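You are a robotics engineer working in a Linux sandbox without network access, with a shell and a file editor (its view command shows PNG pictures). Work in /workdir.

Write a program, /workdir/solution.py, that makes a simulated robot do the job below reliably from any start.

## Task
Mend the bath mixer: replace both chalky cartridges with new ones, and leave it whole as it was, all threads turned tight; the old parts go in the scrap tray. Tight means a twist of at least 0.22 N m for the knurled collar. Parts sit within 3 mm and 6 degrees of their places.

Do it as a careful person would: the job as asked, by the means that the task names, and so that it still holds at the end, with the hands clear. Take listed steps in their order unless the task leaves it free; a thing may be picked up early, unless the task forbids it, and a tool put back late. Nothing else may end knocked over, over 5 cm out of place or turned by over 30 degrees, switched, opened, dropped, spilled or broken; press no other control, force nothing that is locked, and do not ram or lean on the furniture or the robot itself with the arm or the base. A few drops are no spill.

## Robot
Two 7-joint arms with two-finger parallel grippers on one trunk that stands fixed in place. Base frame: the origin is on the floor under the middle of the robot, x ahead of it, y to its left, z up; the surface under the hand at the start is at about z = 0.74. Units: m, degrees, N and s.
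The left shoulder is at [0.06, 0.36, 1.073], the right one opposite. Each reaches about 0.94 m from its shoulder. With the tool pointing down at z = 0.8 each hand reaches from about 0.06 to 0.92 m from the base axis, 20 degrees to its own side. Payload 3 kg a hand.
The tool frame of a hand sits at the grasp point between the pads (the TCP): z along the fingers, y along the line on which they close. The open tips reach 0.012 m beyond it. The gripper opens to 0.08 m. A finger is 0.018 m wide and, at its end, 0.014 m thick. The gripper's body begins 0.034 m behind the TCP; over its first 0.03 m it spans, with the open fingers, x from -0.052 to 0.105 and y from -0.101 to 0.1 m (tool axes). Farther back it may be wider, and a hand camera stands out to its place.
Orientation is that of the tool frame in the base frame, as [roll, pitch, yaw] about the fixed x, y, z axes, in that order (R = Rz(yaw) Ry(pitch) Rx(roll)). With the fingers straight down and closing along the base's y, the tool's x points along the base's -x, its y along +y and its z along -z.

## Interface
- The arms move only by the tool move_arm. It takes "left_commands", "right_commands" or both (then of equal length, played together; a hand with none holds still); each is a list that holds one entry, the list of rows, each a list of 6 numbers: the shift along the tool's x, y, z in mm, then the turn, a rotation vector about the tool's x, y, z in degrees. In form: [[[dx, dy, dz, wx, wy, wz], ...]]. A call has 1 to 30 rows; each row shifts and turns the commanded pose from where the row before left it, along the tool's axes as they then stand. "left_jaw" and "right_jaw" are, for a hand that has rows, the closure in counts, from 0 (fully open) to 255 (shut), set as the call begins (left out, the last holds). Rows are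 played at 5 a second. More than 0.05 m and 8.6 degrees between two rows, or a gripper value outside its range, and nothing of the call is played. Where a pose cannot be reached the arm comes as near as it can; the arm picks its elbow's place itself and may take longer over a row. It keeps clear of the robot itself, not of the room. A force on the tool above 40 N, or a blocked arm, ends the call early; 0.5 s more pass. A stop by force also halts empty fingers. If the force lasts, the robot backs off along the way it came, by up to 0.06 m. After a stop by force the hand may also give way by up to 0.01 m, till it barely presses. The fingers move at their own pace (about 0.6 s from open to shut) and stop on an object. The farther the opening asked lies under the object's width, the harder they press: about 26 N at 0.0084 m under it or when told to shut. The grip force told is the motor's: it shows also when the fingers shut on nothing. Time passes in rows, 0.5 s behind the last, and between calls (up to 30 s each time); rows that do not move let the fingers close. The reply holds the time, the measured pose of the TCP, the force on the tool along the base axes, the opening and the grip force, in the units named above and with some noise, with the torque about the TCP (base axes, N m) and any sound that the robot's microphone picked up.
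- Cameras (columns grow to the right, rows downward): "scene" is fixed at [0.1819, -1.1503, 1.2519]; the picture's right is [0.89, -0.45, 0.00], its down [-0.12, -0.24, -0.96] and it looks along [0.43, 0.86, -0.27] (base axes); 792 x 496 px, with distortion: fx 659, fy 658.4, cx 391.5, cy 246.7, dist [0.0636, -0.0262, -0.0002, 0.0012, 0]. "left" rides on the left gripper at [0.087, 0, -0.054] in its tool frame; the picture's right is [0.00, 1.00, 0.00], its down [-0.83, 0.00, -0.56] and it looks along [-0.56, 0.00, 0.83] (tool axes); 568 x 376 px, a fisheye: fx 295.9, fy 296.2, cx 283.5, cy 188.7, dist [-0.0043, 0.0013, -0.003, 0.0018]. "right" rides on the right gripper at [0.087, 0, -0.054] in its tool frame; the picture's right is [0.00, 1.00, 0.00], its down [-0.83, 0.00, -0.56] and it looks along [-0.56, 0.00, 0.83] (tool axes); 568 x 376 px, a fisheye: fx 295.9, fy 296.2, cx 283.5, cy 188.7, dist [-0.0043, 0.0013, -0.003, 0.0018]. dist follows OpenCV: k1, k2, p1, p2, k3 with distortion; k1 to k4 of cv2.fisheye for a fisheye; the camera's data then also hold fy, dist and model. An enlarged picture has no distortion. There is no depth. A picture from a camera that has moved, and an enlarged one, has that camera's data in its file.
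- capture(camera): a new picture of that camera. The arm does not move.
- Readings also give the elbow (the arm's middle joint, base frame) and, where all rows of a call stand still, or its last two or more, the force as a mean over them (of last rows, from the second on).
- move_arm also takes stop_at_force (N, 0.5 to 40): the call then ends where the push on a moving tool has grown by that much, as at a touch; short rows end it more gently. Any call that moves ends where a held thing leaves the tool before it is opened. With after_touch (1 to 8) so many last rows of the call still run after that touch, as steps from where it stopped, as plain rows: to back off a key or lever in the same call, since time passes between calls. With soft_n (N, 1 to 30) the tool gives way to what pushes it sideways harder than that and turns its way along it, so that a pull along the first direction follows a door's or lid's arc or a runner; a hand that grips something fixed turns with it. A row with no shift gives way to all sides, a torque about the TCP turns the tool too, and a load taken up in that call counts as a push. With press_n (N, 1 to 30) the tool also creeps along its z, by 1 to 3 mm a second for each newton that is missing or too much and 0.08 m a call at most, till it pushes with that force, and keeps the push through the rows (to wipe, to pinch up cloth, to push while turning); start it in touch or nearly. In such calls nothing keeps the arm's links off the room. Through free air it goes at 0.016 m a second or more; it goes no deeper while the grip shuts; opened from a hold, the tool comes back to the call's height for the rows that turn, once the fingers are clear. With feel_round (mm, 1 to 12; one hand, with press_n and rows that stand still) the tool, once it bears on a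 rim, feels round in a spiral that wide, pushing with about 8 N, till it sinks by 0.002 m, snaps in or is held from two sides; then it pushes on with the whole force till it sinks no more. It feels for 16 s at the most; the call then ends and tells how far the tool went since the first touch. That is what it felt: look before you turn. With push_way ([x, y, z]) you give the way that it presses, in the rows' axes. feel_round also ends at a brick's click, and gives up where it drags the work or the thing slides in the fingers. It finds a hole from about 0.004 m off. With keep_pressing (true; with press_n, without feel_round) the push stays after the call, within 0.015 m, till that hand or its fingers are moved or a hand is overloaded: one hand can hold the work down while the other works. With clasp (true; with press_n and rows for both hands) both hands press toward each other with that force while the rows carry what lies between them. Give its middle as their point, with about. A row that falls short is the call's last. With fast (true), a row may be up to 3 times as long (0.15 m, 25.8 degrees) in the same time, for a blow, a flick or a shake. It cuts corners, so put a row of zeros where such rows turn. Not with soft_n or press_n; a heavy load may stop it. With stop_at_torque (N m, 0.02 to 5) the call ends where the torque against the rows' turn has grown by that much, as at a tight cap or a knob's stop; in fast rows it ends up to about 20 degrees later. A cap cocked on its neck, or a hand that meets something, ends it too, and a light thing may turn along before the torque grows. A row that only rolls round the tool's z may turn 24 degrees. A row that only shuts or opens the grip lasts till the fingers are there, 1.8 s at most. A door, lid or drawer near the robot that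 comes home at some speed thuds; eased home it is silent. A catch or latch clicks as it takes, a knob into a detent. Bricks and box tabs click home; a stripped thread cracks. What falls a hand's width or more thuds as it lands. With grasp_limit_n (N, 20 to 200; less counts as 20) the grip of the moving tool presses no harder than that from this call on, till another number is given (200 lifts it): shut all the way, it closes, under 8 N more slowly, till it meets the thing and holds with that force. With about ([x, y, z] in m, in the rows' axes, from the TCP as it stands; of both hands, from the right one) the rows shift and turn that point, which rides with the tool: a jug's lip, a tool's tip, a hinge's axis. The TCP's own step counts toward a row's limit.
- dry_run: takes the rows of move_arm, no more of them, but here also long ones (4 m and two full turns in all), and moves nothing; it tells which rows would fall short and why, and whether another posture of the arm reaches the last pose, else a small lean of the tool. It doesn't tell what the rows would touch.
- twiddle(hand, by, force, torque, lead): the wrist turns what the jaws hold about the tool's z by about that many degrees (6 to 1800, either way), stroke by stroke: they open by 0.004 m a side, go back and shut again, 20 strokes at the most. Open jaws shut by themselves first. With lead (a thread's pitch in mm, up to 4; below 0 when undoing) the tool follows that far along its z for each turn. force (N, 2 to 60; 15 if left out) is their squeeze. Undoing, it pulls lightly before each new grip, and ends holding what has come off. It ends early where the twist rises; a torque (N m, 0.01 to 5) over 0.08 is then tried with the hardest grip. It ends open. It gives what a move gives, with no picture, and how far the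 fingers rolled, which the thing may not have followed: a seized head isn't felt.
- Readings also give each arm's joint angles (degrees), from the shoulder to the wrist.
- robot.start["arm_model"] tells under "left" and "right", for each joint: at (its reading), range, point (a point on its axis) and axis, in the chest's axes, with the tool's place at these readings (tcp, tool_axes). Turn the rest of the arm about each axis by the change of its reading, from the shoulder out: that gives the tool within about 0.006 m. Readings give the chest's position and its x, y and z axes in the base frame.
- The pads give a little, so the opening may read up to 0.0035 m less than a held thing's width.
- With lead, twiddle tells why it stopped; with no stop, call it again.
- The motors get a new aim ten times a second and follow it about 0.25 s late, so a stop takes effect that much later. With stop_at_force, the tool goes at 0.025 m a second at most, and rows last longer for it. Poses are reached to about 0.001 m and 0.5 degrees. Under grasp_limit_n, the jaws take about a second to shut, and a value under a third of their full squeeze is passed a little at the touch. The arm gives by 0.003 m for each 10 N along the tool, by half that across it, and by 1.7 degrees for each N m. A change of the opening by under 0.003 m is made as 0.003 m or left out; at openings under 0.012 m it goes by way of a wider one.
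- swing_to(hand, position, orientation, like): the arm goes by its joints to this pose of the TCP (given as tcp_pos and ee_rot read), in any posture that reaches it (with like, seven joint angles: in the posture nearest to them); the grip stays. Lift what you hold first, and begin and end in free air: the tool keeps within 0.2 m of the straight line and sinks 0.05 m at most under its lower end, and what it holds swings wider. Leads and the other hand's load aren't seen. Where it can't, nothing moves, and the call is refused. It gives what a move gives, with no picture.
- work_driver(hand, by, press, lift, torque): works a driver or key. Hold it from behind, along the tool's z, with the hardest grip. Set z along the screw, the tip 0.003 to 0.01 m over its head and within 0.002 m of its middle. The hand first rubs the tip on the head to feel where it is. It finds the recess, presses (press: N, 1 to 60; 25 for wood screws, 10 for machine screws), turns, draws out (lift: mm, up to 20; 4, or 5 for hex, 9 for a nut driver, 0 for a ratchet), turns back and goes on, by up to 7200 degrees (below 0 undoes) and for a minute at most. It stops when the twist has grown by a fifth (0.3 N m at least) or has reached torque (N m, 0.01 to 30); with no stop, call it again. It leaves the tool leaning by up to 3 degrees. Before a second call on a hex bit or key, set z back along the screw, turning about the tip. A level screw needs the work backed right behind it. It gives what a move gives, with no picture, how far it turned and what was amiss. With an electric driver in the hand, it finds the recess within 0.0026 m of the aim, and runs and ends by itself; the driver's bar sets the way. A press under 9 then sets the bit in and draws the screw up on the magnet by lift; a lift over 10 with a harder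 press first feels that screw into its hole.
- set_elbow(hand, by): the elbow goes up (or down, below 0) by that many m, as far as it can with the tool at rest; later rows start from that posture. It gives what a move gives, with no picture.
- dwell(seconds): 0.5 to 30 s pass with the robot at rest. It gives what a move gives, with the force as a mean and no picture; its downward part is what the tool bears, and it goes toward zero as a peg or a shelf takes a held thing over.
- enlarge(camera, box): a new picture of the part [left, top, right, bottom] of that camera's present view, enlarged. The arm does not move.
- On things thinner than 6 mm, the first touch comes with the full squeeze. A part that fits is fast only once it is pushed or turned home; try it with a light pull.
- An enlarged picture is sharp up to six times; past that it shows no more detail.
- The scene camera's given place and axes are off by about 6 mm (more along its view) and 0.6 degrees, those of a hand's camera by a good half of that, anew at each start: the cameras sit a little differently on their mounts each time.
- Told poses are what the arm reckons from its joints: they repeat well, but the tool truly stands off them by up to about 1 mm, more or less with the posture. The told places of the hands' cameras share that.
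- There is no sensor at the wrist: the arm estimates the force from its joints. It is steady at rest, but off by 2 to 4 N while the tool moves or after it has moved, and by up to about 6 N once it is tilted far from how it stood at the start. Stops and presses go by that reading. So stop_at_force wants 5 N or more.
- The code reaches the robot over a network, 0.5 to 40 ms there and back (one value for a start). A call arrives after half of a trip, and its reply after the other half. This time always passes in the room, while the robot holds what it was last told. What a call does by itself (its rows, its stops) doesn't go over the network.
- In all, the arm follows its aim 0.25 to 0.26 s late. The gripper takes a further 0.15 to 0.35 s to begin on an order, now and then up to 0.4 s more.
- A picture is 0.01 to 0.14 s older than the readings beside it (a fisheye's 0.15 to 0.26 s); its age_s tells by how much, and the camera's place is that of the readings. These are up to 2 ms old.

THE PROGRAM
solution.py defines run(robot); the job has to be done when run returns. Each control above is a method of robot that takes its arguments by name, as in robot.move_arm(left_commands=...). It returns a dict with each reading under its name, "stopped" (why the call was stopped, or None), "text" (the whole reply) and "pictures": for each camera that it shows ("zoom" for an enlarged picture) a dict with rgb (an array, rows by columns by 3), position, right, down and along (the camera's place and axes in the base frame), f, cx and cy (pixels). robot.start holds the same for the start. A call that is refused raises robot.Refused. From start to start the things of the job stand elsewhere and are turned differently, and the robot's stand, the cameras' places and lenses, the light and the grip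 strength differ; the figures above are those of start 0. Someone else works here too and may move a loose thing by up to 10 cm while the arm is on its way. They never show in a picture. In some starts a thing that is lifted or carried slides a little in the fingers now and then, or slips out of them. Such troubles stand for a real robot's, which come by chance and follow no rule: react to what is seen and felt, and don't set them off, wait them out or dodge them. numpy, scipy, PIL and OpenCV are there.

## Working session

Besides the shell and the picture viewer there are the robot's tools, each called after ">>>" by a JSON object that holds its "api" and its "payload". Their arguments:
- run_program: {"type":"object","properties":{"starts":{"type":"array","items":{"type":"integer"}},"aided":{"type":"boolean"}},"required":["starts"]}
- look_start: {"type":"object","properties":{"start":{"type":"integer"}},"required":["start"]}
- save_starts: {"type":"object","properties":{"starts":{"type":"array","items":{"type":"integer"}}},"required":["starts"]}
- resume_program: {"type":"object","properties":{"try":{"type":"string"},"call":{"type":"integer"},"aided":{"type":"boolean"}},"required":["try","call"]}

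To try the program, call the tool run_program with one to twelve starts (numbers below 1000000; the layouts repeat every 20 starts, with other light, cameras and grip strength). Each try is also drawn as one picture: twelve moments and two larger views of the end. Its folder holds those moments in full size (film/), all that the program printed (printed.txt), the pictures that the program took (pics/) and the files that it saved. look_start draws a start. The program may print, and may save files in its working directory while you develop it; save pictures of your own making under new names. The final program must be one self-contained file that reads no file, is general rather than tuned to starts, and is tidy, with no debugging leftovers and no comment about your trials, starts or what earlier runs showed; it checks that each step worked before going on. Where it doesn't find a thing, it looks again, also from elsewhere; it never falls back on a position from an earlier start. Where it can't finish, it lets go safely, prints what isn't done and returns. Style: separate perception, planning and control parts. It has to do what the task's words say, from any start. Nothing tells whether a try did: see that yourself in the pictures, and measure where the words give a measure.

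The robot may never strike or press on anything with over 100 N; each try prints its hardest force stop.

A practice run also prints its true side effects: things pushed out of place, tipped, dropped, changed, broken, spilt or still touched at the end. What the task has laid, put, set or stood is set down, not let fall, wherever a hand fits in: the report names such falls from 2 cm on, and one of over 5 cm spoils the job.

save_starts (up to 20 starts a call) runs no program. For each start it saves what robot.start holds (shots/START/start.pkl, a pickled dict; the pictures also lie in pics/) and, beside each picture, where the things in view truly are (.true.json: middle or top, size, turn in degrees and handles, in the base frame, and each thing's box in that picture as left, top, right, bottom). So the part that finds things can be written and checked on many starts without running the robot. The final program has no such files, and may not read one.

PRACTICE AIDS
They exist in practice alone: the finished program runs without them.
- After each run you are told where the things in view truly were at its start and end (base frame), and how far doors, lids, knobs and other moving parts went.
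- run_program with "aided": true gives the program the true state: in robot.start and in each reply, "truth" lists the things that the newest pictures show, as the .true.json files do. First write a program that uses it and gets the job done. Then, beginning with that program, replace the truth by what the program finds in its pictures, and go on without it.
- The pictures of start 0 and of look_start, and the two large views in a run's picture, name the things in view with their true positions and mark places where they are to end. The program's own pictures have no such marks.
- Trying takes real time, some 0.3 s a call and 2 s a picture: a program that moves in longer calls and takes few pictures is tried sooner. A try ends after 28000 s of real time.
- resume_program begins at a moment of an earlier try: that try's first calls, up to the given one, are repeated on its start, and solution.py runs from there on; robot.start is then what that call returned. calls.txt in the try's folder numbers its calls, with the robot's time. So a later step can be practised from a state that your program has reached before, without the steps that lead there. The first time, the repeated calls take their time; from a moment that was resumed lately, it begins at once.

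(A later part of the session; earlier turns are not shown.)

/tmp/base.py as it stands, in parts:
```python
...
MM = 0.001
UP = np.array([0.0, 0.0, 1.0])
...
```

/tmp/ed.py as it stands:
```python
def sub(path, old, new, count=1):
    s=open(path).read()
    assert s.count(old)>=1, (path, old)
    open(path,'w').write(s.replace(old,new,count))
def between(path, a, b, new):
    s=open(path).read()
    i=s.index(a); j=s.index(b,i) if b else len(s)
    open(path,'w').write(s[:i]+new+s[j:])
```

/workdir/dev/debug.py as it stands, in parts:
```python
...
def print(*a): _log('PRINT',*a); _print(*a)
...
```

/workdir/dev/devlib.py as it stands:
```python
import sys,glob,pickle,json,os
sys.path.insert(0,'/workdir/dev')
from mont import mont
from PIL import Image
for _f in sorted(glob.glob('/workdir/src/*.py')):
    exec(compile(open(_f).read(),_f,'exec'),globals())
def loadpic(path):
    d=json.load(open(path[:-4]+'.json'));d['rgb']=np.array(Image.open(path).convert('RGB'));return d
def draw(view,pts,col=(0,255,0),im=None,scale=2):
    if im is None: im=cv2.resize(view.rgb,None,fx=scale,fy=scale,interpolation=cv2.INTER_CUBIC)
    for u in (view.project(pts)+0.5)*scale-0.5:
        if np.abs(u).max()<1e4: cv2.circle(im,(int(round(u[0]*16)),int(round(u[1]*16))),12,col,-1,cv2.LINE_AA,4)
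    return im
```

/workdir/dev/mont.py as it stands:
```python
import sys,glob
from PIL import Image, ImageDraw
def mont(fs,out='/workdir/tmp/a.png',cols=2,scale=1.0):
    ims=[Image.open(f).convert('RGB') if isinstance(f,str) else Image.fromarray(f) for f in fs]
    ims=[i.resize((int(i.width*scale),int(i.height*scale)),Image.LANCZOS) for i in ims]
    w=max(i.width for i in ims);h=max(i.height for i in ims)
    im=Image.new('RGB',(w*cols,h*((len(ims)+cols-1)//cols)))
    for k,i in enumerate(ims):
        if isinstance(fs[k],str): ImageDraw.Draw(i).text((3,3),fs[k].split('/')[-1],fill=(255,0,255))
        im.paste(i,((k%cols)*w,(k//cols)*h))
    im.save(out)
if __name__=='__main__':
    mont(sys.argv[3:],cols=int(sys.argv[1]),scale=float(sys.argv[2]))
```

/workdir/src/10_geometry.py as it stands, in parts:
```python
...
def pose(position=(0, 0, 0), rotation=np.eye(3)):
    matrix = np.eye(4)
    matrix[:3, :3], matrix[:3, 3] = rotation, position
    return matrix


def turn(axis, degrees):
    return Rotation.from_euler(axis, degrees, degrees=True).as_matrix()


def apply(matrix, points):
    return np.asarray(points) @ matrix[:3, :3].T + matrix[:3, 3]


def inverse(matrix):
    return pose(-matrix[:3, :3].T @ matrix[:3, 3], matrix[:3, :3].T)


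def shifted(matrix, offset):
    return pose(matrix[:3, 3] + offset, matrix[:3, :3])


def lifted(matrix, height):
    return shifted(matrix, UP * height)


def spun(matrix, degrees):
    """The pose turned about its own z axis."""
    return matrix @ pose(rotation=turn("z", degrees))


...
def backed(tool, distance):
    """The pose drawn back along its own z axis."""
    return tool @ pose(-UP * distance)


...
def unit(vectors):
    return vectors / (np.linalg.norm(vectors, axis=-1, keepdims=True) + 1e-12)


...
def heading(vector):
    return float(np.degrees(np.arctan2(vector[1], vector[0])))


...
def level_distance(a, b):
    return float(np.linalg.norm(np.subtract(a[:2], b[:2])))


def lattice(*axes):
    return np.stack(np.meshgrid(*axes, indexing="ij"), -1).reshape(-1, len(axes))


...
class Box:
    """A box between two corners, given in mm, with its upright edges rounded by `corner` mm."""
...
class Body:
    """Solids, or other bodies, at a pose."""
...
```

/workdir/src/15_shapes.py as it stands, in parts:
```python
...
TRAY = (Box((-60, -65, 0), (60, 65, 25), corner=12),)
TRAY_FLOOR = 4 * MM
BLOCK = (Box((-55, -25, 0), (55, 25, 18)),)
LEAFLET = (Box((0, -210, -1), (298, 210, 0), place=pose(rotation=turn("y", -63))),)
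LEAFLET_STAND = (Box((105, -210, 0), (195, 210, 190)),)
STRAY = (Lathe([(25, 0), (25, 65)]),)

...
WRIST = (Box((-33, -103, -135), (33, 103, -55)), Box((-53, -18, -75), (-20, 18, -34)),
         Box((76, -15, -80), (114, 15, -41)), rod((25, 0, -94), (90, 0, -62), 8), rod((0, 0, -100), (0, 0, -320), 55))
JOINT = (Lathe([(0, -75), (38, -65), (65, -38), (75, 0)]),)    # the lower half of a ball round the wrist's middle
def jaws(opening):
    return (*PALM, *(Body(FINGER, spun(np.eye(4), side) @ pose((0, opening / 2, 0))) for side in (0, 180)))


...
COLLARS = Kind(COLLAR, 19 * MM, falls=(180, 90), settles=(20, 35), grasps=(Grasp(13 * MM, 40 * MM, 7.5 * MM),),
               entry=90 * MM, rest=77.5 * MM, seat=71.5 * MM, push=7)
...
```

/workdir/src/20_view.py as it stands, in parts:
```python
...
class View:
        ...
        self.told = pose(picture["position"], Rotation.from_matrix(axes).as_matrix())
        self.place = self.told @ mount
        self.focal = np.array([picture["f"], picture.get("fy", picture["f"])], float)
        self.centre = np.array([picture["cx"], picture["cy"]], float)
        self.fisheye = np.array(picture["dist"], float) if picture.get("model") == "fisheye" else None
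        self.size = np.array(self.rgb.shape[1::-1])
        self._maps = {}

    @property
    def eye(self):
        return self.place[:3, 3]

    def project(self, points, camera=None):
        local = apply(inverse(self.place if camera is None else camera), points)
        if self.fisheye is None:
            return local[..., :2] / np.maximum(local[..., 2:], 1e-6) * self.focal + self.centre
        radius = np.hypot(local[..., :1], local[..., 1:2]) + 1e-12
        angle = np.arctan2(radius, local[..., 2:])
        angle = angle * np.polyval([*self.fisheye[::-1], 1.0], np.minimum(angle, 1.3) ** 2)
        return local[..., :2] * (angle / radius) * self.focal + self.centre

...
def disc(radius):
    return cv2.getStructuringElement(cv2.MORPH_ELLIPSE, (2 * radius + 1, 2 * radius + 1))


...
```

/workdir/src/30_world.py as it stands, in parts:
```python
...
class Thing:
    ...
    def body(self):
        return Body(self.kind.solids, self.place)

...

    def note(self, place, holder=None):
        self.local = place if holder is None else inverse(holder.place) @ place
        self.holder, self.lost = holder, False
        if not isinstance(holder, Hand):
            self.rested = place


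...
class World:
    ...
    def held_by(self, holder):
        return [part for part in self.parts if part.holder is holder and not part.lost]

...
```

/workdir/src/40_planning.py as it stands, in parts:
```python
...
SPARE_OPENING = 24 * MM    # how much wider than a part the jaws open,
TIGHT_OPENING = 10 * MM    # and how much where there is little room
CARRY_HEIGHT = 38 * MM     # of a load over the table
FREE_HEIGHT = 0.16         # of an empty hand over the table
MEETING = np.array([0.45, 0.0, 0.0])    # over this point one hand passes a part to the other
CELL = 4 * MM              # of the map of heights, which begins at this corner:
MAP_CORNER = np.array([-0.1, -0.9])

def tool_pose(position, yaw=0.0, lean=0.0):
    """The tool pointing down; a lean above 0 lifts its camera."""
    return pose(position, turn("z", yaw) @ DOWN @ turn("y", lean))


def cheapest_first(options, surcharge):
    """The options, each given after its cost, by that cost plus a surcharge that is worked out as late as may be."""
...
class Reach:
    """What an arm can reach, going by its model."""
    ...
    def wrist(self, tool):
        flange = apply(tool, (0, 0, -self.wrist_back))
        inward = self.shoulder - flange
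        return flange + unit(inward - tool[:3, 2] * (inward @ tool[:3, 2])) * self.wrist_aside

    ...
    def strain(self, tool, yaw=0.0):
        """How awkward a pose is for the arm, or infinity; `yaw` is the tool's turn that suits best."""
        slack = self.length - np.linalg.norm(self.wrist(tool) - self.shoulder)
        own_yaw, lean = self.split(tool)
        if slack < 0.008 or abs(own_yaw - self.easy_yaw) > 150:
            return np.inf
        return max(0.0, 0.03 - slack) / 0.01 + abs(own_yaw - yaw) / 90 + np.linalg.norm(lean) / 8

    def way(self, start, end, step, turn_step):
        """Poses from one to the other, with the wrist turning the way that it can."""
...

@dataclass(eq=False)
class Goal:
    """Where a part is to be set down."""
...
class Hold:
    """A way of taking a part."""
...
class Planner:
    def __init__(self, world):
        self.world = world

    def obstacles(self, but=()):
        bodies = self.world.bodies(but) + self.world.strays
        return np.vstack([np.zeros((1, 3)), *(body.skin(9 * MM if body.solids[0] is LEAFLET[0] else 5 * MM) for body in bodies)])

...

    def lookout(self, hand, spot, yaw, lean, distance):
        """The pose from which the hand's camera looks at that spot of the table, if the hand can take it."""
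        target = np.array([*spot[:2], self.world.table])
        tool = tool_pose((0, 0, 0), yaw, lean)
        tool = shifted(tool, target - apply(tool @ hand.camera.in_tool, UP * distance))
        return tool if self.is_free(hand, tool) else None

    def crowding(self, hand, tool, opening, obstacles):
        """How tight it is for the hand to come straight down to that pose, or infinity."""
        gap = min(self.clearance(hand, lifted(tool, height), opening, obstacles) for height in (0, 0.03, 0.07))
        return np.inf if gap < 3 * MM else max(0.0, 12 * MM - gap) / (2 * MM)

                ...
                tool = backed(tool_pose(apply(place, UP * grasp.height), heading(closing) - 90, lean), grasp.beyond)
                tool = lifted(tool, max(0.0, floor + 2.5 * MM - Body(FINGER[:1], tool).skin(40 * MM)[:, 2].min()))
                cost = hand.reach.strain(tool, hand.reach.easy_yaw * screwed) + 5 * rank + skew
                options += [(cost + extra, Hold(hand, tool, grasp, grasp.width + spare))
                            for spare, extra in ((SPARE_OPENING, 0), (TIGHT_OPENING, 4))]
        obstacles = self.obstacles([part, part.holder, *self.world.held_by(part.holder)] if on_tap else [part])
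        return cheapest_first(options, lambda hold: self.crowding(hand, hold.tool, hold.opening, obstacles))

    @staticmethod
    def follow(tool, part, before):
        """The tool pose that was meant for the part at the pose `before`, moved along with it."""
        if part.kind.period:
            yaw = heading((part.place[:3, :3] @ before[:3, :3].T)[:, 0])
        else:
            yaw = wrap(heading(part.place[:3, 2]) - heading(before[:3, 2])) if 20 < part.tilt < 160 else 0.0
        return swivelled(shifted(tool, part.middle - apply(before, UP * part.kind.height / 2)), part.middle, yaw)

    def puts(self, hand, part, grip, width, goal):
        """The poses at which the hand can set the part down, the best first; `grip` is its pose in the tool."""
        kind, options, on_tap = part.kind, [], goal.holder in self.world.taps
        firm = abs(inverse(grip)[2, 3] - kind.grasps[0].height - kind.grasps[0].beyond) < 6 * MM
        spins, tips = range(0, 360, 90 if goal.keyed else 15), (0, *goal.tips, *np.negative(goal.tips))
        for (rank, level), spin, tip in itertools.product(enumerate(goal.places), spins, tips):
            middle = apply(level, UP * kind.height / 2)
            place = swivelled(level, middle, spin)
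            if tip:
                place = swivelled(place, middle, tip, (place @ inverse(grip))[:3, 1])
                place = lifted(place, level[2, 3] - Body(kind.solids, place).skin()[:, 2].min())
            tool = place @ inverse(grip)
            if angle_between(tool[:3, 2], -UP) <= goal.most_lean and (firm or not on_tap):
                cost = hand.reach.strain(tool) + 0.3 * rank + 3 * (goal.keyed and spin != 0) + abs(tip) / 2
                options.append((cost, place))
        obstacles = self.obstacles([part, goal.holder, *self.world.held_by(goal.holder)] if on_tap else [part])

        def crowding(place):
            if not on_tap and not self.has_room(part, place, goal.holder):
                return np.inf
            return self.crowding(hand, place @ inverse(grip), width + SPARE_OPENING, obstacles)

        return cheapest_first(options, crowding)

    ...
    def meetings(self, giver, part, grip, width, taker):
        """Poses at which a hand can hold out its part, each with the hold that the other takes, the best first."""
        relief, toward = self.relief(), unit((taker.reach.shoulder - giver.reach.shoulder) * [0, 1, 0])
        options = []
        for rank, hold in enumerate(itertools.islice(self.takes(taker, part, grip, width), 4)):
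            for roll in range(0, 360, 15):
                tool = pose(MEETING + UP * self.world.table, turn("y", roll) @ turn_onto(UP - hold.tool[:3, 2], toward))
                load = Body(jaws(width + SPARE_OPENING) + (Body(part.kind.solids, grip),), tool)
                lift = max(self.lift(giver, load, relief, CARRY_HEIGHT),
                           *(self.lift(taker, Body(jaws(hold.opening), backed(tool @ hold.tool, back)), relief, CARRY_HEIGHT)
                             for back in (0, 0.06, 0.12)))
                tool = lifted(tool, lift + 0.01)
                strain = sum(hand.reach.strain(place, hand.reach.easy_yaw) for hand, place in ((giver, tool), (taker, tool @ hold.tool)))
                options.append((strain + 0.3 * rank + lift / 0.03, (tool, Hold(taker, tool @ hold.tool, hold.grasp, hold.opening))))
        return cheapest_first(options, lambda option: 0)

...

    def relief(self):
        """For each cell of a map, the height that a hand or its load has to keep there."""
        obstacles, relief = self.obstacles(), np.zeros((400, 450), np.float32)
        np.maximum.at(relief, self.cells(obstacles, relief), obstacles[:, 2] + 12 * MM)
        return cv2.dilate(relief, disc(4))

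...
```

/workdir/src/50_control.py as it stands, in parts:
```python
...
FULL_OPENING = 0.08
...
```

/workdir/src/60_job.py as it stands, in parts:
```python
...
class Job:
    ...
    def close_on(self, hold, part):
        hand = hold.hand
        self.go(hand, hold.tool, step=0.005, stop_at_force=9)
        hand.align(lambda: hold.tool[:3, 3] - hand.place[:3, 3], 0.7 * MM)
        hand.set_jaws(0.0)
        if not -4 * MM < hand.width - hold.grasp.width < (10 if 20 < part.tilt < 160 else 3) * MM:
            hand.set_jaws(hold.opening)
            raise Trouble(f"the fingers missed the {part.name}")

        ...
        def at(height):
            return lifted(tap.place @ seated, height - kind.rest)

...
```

View /workdir/tmp/a.png

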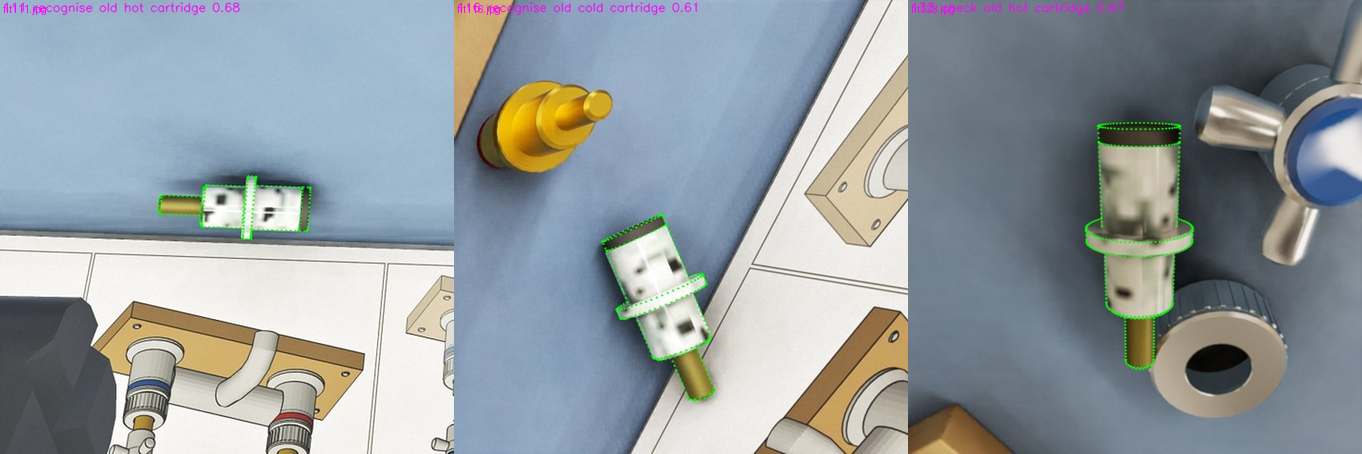

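```bash
cd /workdir && sed -n '/^\[258 /,/^\[313 /p' runs/023_start1/log.txt | cut -c1-190 | grep -v take_stock | head -60; grep -c dry runs/023_start1/log.txt; grep dry runs/023_start1/log.txt | sed -n '10,12p' | cut -c1-200; python3 - <<'EOF'
import sys; sys.path.insert(0,'/workdir/dev')
from devlib import *
s=pickle.load(open('/workdir/shots/8/start.pkl','rb'))
for side in('left','right'):
    r=Reach(s,side); print(r.easy_yaw,r.length,r.shoulder,r.wrist_back,r.wrist_aside)
EOF
```

```text
[258 t623] PRINT Trying again, as the old cold cartridge slipped out.
[258 t623] find_again ['old cold cartridge']
[264 t628]   fit97 recognise scrap tray sup 0.87 [ 0.5525 -0.2149  0.7402] tilt 0.7 yaw 60 moved [0.3 0.2 0.2] err [-0.5 -0.8  0.7] 0.9s
[265 t628]   fit98 recognise old cold cartridge sup 0.20 [ 0.6166 -0.1015  0.7405] tilt 0.4 yaw 0 moved [-6.  -6.8  0.5] err  0.5s
[265 t628]   fit99 recognise old cold cartridge sup 0.35 [ 0.6249 -0.116   0.762 ] tilt 105.0 yaw -85 moved [-1.   9.5  2.3] err [-2.3 -1.2  1.7] 3.7s
[266 t628]   fit100 recognise old cold cartridge sup 0.09 [ 0.6766 -0.0478  0.7399] tilt 0.1 yaw 0 moved [ 5.7 17.7 -0.1] err  0.5s
[266 t628]   fit101 recognise old cold cartridge sup 0.16 [ 0.6859 -0.0309  0.761 ] tilt 106.0 yaw 95 moved [18.4  3.7  1.3] err  3.3s
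[266 t628]   fit102 recognise old cold cartridge sup 0.24 [ 0.6627 -0.0528  0.7881] tilt 136.8 yaw -169 moved [14.  17.5  0.8] err  6.0s
[267 t628]   fit103 recognise cold collar sup 0.21 [0.5686 0.0608 0.7397] tilt 0.2 yaw 0 moved [-2.8  6.1 -0.3] err [ 0.6  6.8 -9.8] 0.4s
[267 t628]   fit104 recognise cold collar sup 0.39 [0.5594 0.0577 0.7595] tilt 90.0 yaw -24 moved [-3.3 -0.9 -0.6] err [-0.  -0.4  0.5] 1.4s
[267 t628]   fit105 recognise cold collar sup 0.36 [0.5665 0.079  0.7645] tilt 111.9 yaw 23 moved [-13.   20.7  -0.9] err  6.1s
[268 t628]   fit106 recognise cold collar sup 0.16 [ 0.6251 -0.0983  0.7393] tilt 0.3 yaw 0 moved [-1.5 -5.8 -0.7] err  0.6s
[268 t628]   fit107 recognise cold collar sup 0.22 [ 0.635  -0.0809  0.7612] tilt 89.0 yaw 169 moved [-1.  13.6  1.1] err [0.6 5.  9.4] 1.9s
[269 t628]   fit108 recognise cold handle sup 0.33 [ 0.4683 -0.0867  0.7394] tilt 0.1 yaw 3 moved [ 0.5  0.7 -0.6] err [-0.6  0.3 -0.1] 0.8s
[269 t628]   fit109 recognise cold handle sup 0.47 [ 0.4686 -0.0868  0.7695] tilt 179.2 yaw 174 moved [ 0.8  0.6 -3.5] err [-0.3 -0.  -3. ] 2.5s
[270 t628]   fit110 recognise cold handle sup 0.22 [ 0.6199 -0.1023  0.7398] tilt 0.0 yaw 1 moved [-5.5 -9.3 -0.2] err  0.9s
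[270 t628]   fit111 recognise cold handle sup 0.20 [ 0.6055 -0.0979  0.7508] tilt 58.9 yaw 60 moved [-5.7 -4.9  0.1] err  2.6s
[270 t628]    lost ['old cold cartridge'] strays [array([ 0.6229, -0.0939])] leaflet True
[275 t666]   fit112 recognise scrap tray sup 0.95 [ 0.5534 -0.2141  0.7408] tilt 0.0 yaw 60 moved [8.  2.7 0.8] err [ 0.4 -0.1  1.3] 0.7s
[276 t666]   fit113 recognise old cold cartridge sup 0.17 [ 0.6266 -0.1062  0.7401] tilt 0.2 yaw -0 moved [ 1.2 -9.5  0.1] err  0.6s
[276 t666]   fit114 recognise old cold cartridge sup 0.41 [ 0.6267 -0.1151  0.7605] tilt 104.5 yaw -85 moved [-1.9 12.4  0.8] err [-0.1 -0.2  0.4] 4.0s
[277 t666]   fit115 recognise old cold cartridge sup 0.12 [ 0.8099 -0.1232  0.7401] tilt 0.1 yaw 0 moved [-15.4   9.1   0.1] err  0.4s
[277 t666]   fit116 recognise old cold cartridge sup 0.21 [ 0.813  -0.0852  0.7602] tilt 107.3 yaw 83 moved [-15.6  16.2   0.4] err  2.8s
[278 t666]   fit117 recognise cold collar sup 0.28 [0.5621 0.0583 0.7394] tilt 0.0 yaw 0 moved [-1.5  2.1 -0.6] err  0.5s
[278 t666]   fit118 recognise cold collar sup 0.73 [0.5609 0.058  0.7609] tilt 90.0 yaw 148 moved [ 5.9 -2.   0.8] err [ 1.2 -0.6  1.9] 1.5s
[279 t666]   fit119 recognise cold handle sup 0.29 [ 0.4679 -0.0852  0.7398] tilt 0.1 yaw 6 moved [-0.6  1.  -0.2] err [-1.1  1.7  0.3] 0.8s
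[279 t666]   fit120 recognise cold handle sup 0.60 [ 0.4691 -0.0861  0.7712] tilt 179.6 yaw 175 moved [ 0.6  0.1 -1.8] err [ 0.   1.  -1.3] 2.5s
[279 t666]    lost ['old cold cartridge'] strays [array([ 0.6255, -0.0962]), array([ 0.8263, -0.132 ])] leaflet True
[284 t686]   fit121 recognise scrap tray sup 0.86 [ 0.5519 -0.2143  0.7407] tilt 0.6 yaw 60 moved [ 9.1 -5.   0.7] err [-1.2 -0.4  1.2] 0.9s
[285 t686]   fit122 recognise old cold cartridge sup 0.20 [ 0.6229 -0.0989  0.7394] tilt 0.3 yaw -0 moved [-0.2 -7.7 -0.6] err  0.6s
[285 t686]   fit123 recognise old cold cartridge sup 0.32 [ 0.6276 -0.1158  0.7602] tilt 104.8 yaw -84 moved [1.3 6.4 0.5] err [-0.1 -0.9  0. ] 4.3s
[286 t686]   fit124 recognise old cold cartridge sup 0.09 [0.6856 0.0921 0.76  ] tilt 0.1 yaw -0 moved [-13.5  19.7  -0. ] err  0.3s
[286 t686]   fit125 recognise old cold cartridge sup 0.10 [0.6662 0.0515 0.7797] tilt 104.0 yaw -108 moved [-23.3   8.6   0. ] err  2.1s
[286 t686]   fit126 recognise old cold cartridge sup 0.16 [0.676  0.0863 0.7672] tilt 111.5 yaw -167 moved [ 6.  20.2 -0.1] err  3.4s
[287 t686]   fit127 recognise cold collar sup 0.21 [0.5656 0.061  0.7402] tilt 0.2 yaw 0 moved [-1.5  7.3  0.2] err [-2.4  7.  -9.3] 0.6s
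[287 t686]   fit128 recognise cold collar sup 0.36 [0.5591 0.058  0.7601] tilt 90.5 yaw 155 moved [ 0.7  0.5 -0. ] err [-0.3 -0.2  1. ] 2.1s
[287 t686]   fit129 recognise cold collar sup 0.25 [0.5646 0.0534 0.7695] tilt 135.1 yaw -180 moved [ 4.2 -0.3  2.6] err [ 3.3 -0.6  3.8] 9.1s
[288 t686]   fit130 recognise cold collar sup 0.11 [ 0.6194 -0.0932  0.7393] tilt 0.1 yaw 0 moved [-5.1 -1.4 -0.7] err [-5.6 -9.3 -3.2] 0.8s
[288 t686]   fit131 recognise cold collar sup 0.34 [ 0.6337 -0.0908  0.762 ] tilt 91.6 yaw -0 moved [-0.2  1.1  1.9] err [-0.8 -6.7  9.8] 2.5s
[289 t686]   fit132 recognise cold handle sup 0.33 [ 0.4669 -0.0876  0.74  ] tilt 0.2 yaw 74 moved [ 0.5  1.1 -0. ] err [-2.1 -0.6  0.5] 1.0s
[289 t686]   fit133 recognise cold handle sup 0.50 [ 0.4679 -0.0871  0.7711] tilt 179.8 yaw 173 moved [ 1.4  1.6 -1.9] err [-1.1 -0.1 -1.4] 2.9s
[290 t686]   fit134 recognise cold handle sup 0.21 [ 0.6247 -0.0813  0.7395] tilt 0.2 yaw 0 moved [ 0.7  9.9 -0.5] err [-0.3  2.7  4. ] 1.3s
[290 t686]   fit135 recognise cold handle sup 0.22 [ 0.6265 -0.0967  0.773 ] tilt 177.6 yaw 172 moved [ 2.5 -5.5 -0. ] err  3.7s
[290 t686]    lost ['old cold cartridge'] strays [array([ 0.6231, -0.09  ])] leaflet True
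[297 t732]   fit136 recognise scrap tray sup 0.79 [ 0.5534 -0.2142  0.7389] tilt 0.3 yaw 60 moved [ 1.2 -2.2 -1.1] err [ 0.4 -0.2 -0.6] 0.7s
[298 t732]   fit137 recognise old cold cartridge sup 0.19 [ 0.6134 -0.0828  0.7398] tilt 0.1 yaw -0 moved [-7.3  5.6 -0.2] err  0.5s
[298 t732]   fit138 recognise old cold cartridge sup 0.64 [ 0.6249 -0.1148  0.7593] tilt 104.3 yaw -86 moved [ 1.   4.4 -0.4] err [-0.7  0.2 -0.6] 3.6s
[298 t732]    lost [] strays [] leaflet True
[298 t732] plan ['old cold cartridge']
[301 t760]    -> right [ 0.6247 -0.1032  0.7569] yaw 91 lean 0 0.012 0.043
[301 t760] pick ['old cold cartridge']
[304 t765]    lost [] strays [array([ 0.8219, -0.1309])] leaflet True
[306 t768]   fit139 check old cold cartridge sup 0.70 [ 0.6244 -0.116   0.7611] tilt 104.8 yaw -86 moved [-0.5 -1.2  1.3] err [-0.8 -1.1  0.9] 1.3s
[308 t774]    move_arm right {'stop_at_force': 9} p [0.6241, -0.1041, 0.756] [179.9, 0.1, -89.6] F [0.5, -1.3, 2.0] T [-0.01, 0.15, 0.16] w 0.0428 g 0.0  []
[312 t778]   fit140 check_grip old cold cartridge sup 0.73 [ 0.6243 -0.1162  0.7815] tilt 104.5 yaw -86 moved [-0.9 -0.2  1. ] err [-0.5 -1.3  1.5] 0.7s
[312 t778] hand_over ['right', 'old cold cartridge', 'left']
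[318 t784]   fit141 check_grip old cold cartridge sup 0.73 [ 0.448  -0.0107  0.8554] tilt 53.2 yaw 98 moved [-0.7  0.8  0.3] err [-0.2 -1.2  0.6] 0.7s
[321 t795]    move_arm left {'stop_at_force': 9} p [0.4514, 0.024, 0.8814] [155.6, 48.4, 52.7] F [1.6, 1.2, 2.1] T [0.1, 0.08, -0.27] w 0.0422 g 0.1  []
[327 t804]   fit142 check_grip old cold cartridge sup 0.70 [ 0.4492 -0.0087  0.8541] tilt 52.6 yaw 98 moved [ 1.1  1.6 -1. ] err [-0.3  0.6  0.5] 0.7s
[333 t816]   fit143 check_grip old cold cartridge sup 0.69 [0.4403 0.0408 0.7782] tilt 0.1 yaw -150 moved [0.5 0.9 0.5] err [0.4 0.8 1.2] 0.8s
76
[354 t829]    dry left hand would fall short: row 4, 5 (row 4: joint 1 at its end (1 is at the shoulder); short by 0.148 m and 7.0 degrees; another posture of the arm r
[355 t829]    dry left hand would fall short: row 2, 4, 5 (row 2: joint 1, 7 at its end (1 is at the shoulder); short by 0.032 m and 1.0 degrees; another posture of the
[356 t829]    dry left hand would fall short: row 2, 4, 5 (row 2: joint 1, 7 at its end (1 is at the shoulder); short by 0.032 m and 1.0 degrees; another posture of the
-62.70697466795581 0.7193940207821192 [0.059656 0.360124 1.073   ] 0.20706148 0.0880273981739458
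69.40010703910833 0.7193574354527341 [ 0.059944 -0.359876  1.073   ] 0.20701604 0.08803614510612108
```

```bash
cd /workdir && cp -r src src_bak_023 && cat > /tmp/p4.py <<'EOF'
import sys; sys.path.insert(0,'/tmp')
from ed import *
P='src/40_planning.py'; J='src/60_job.py'; W='src/30_world.py'; S='src/15_shapes.py'
sub('src/20_view.py','''    return cv2.getStructuringElement(cv2.MORPH_ELLIPSE, (2 * radius + 1, 2 * radius + 1))
''','''    steps = np.arange(-radius, radius + 1)
    return (np.hypot(steps, steps[:, None]) < radius + 0.3).astype(np.uint8)
''')
sub(S,'''TRAY_FLOOR = 4 * MM
''','''TRAY_FLOOR = 4 * MM
HOLLOW_TRAY = (Box((-60, -65, 0), (60, 65, 4)),
               *(Box((-60, y - 2, 0), (60, y + 2, 25)) for y in (-63, 63)),
               *(Box((x - 2, -65, 0), (x + 2, 65, 25)) for x in (-58, 58)))
''')
between(P,'CELL = 4 * MM','def tool_pose','''MARGIN = 3 * MM            # the least gap that a hand keeps


''')
between(P,'@dataclass(eq=False)\nclass Goal','@dataclass(eq=False)\nclass Goal','''class Relief:
    """The heights of some bodies as seen from straight above, on a map of small cells."""
    CELL, CORNER, SIZE = MARGIN / 2, np.array([0.15, -0.66]), (660, 880)

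    def __init__(self, bodies):
        bodies = [Body(HOLLOW_TRAY, body.place) if body.solids is TRAY else body for body in bodies]
        points = np.vstack([np.zeros((1, 3)), *(body.skin(MARGIN) for body in bodies)])
        self.layers = [np.zeros(self.SIZE, np.float32)]
        np.maximum.at(self.layers[0], self.cells(points), points[:, 2])

    def cells(self, points):
        return tuple(np.clip((points[:, :2] - self.CORNER) / self.CELL, 0, np.subtract(self.SIZE, 1)).astype(int).T)

    def rise(self, points, margins=1):
        """How far the points have to rise to keep that many margins from the bodies."""
        while len(self.layers) <= margins:
            self.layers.append(cv2.dilate(self.layers[-1], disc(2)) + np.float32(MARGIN))
        return float((self.layers[margins][self.cells(points)] - points[:, 2]).max())


@functools.cache
def hand_skin(opening_mm):
    return np.vstack([Body(jaws(opening_mm * MM), np.eye(4)).skin(), Body(WRIST, np.eye(4)).skin(10 * MM)])


''')
between(P,'    def obstacles(self','    def lookout(','''    def relief(self, but=()):
        return Relief(self.world.bodies(but) + self.world.strays)

    def relief_round(self, part, holder):
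        """The relief without the part and, if that is on a tap or meant for one, without the tap."""
        return self.relief([part, holder, *self.world.held_by(holder)] if holder in self.world.taps else [part])

    @staticmethod
    def hull(hand, tool, opening):
        """Points on the outside of the hand and of its wrist."""
        joint = Body(JOINT, pose(hand.reach.wrist(tool)))
        return np.vstack([apply(tool, hand_skin(round(opening / MM))), joint.skin(10 * MM)])

    def crowding(self, hand, tool, opening, relief):
        """How tight it is for the hand to come straight down to that pose, from 0 on, or infinity."""
        hull = self.hull(hand, tool, opening)
        if hull[:, 2].min() < self.world.table + MARGIN or relief.rise(hull) > 0:
            return np.inf
        return 1.5 * sum(relief.rise(hull, margins) > 0 for margins in (2, 3, 4))

    def is_free(self, hand, tool):
        """Whether the open hand has reach and room at that pose."""
        return hand.reach.strain(tool) < np.inf and self.relief().rise(self.hull(hand, tool, FULL_OPENING), 4) < 0

''')
sub(P,'''    def __init__(self, world):
        self.world = world

    def relief(''','''    def __init__(self, world):
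        self.world = world
        self.failed = []    # the tool poses of holds that did not work out

    def relief(''')
between(P,'    def crowding(self, hand, tool, opening, obstacles)','    @staticmethod\n    def follow','''    def clear_of_floor(self, tool, opening, part):
        """The tool pose, lifted if need be so that the fingers keep off what the part rests on."""
        floor = min(self.world.floor(part.middle)[2], part.body.skin()[:, 2].min())
        tips = apply(tool, lattice([-9.5 * MM, 9.5 * MM], np.array([-1, 1]) * (opening / 2 + 14 * MM), [12 * MM]))
        return lifted(tool, max(0.0, floor + MARGIN + 0.5 * MM - tips[:, 2].min()))

    def misgiving(self, tool):
        return 6 * sum(np.abs(tool - other)[:3, :3].max() < 0.35 and np.abs(tool - other)[:3, 3].max() < 0.015
                       for other in self.failed)

    def holds(self, hand, part):
        """The ways in which the hand can take the part squarely, the best first."""
        place, kind, options = part.place, part.kind, []
        on_tap = part.holder in self.world.taps
        screwed = on_tap and kind is COLLARS and not part.lying
        if kind.period:
            closings = [(spun(place, 45 + 90 * quarter)[:3, 1], 0) for quarter in range(4)]
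        elif part.lying:
            across = unit(np.cross(place[:3, 2], UP))
            closings = [(turn("z", side + off) @ across, abs(off) / 4) for side in (0, 180) for off in (0, -15, 15)]
        else:
            closings = [(turn("z", angle)[:, 1], 0) for angle in range(0, 360, 15)]
        grasps = kind.grasps[:1] if on_tap else kind.low_grasps * part.lying + kind.grasps
        leans = (0,) if screwed else (0, -6, 6, -12, 12, -20, 20, -30, 30, 40, 50)
        for (rank, grasp), (closing, skew), lean in itertools.product(enumerate(grasps), closings, leans):
            if abs(closing[2]) < 0.4:
                tool = backed(tool_pose(apply(place, UP * grasp.height), heading(closing) - 90, lean), grasp.beyond)
                tool = self.clear_of_floor(tool, grasp.width, part)
                cost = hand.reach.strain(tool, hand.reach.easy_yaw * screwed) + 5 * rank + skew + self.misgiving(tool)
                options += [(cost + extra, Hold(hand, tool, grasp, grasp.width + spare))
                            for spare, extra in ((SPARE_OPENING, 0), (TIGHT_OPENING, 4))]
        relief = self.relief_round(part, part.holder)
        return cheapest_first(options, lambda hold: self.crowding(hand, hold.tool, hold.opening, relief))

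    def grabs(self, hand, part):
        """Any ways in which the fingers can get round a part that lies in a tight spot, the best first."""
        own, relief = Relief([part.body]), Relief(self.world.bodies([part]))
        skin, options = part.body.skin(2 * MM), []
        centres = [part.middle] + [apply(part.place, UP * grasp.height) for grasp in part.kind.low_grasps]
        for centre, skew, lean, roll in itertools.product(centres, range(0, 360, 15), (0, -12, 12, -24, 24, 36, 48),
                                                          (0, -9, 9, -18, 18)):
            tool = tool_pose(centre, heading(part.place[:3, 2]) + skew, lean) @ pose(rotation=turn("x", roll))
            local = apply(inverse(tool), skin)
            between = local[np.abs(local[:, 0]) < 15 * MM, 1]
            least = np.ptp(between) + TIGHT_OPENING
            cost = hand.reach.strain(tool) + 3 * bool(skew % 90 and part.lying) + self.misgiving(tool)
            if least > FULL_OPENING or cost == np.inf:
                continue
            for opening, aside in ((least, 0), *itertools.product([(least + FULL_OPENING) / 2, FULL_OPENING], (-1, 1))):
                shift = (between.min() + between.max() + aside * (opening - least)) / 2
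                moved = self.clear_of_floor(tool @ pose((0, shift, 0)), opening, part)
                if abs((inverse(moved) @ [*centre, 1])[2]) < 9 * MM:
                    options.append((cost + (opening - least) / 0.015, Hold(hand, moved, None, opening)))

        def crowding(hold):
            if own.rise(self.hull(hand, hold.tool, hold.opening)) > 0:
                return np.inf
            return max(self.crowding(hand, hold.tool, opening, relief) for opening in np.linspace(hold.opening, 0.02, 3))

        return cheapest_first(options, crowding)

''')
sub(P,"if 20 < part.tilt < 160 else 0.0","if part.lying else 0.0")
sub(J,"(10 if 20 < part.tilt < 160 else 3)","(10 if part.lying else 3)")
sub(W,'''    def note(self, place, holder=None):''','''    @property
    def lying(self):
        return 20 < self.tilt < 160

    def note(self, place, holder=None):''')
sub(P,'''        obstacles = self.obstacles([part, goal.holder, *self.world.held_by(goal.holder)] if on_tap else [part])
''','''        relief = self.relief_round(part, goal.holder)
''')
sub(P,"width + SPARE_OPENING, obstacles)","width + SPARE_OPENING, relief)")
sub(P,'''                load = Body(jaws(width + SPARE_OPENING) + (Body(part.kind.solids, grip),), tool)
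                lift = max(self.lift(giver, load, relief, CARRY_HEIGHT),
                           *(self.lift(taker, Body(jaws(hold.opening), backed(tool @ hold.tool, back)), relief, CARRY_HEIGHT)
                             for back in (0, 0.06, 0.12)))
''','''                hulls = [self.hull(giver, tool, width + SPARE_OPENING), Body(part.kind.solids, tool @ grip).skin()]
                hulls += [self.hull(taker, backed(tool @ hold.tool, back), hold.opening) for back in (0, 0.06, 0.12)]
                lift = self.lift(np.vstack(hulls), relief, CARRY_HEIGHT)
''')
between(P,'''    def relief(self):
        """For each cell''',None,'''    def lift(self, points, relief, least):
        """How far the points have to rise to keep well over the relief, and `least` over the table."""
        return max(relief.rise(points, 4), self.world.table + least - points[:, 2].min())

    def over_the_top(self, hand, way, relief):
        """The poses of a way, lifted into one arch over all that stands under it; a load is kept low."""
        load = [Body(part.kind.solids, part.local).skin() for part in self.world.held_by(hand)]
        opening, least = (hand.width, CARRY_HEIGHT) if load else (FULL_OPENING, FREE_HEIGHT)
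        straight = np.array([tool[2, 3] for tool in way])
        heights = straight + [self.lift(np.vstack([self.hull(hand, tool, opening), *(apply(tool, skin) for skin in load)]),
                                        relief, least) for tool in way]
        heights = np.max([heights, np.r_[heights[1:], 0], np.r_[0, heights[:-1]]], axis=0)
        kept = [0, -1] if load else slice(None)
        heights[kept] = np.maximum(heights, straight)[kept]
        heights = np.minimum(np.maximum.accumulate(heights), np.maximum.accumulate(heights[::-1])[::-1])
        return [lifted(tool, rise) for tool, rise in zip(way, heights - straight)]

    def routes(self, hand, target):
        """Ways from over the hand to over the target, the best first: a load goes round things rather than over them."""
        relief, start, reach = self.relief(), hand.place, hand.reach
        straight = [start, *reach.way(start, target, 0.015, 8)]
        ways = [straight]
        if self.world.held_by(hand) and level_distance(start[:3, 3], target[:3, 3]) > 0.1:
            for offset in lattice([-0.18, -0.12, -0.06, 0], [-0.12, -0.06, 0, 0.06, 0.12], [0]):
                corner = shifted(straight[len(straight) // 2], offset)
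                if offset.any() and reach.strain(corner) < np.inf:
                    ways.append([start, *reach.way(start, corner, 0.015, 8), *reach.way(corner, target, 0.015, 8)])
        routes = [self.over_the_top(hand, way, relief) for way in ways]
        lowest = min(tool[2, 3] for route in routes for tool in route)

        def hazard(route):
            points = np.array([tool[:3, 3] for tool in route])
            return np.linalg.norm(np.diff(points[:, :2], axis=0), axis=1) @ (points[1:, 2] - lowest + 0.015)

        return sorted(routes, key=hazard)
''')
EOF
python3 /tmp/p4.py && grep -n "obstacles\|clearance" src/*.py
```

```text
src/60_job.py:165:            if self.planner.crowding(hand, hold.tool, hold.opening, self.planner.obstacles([part])) == np.inf:
src/60_job.py:281:                hand, tool, hand.width + SPARE_OPENING, self.planner.obstacles([part])) == np.inf:
```

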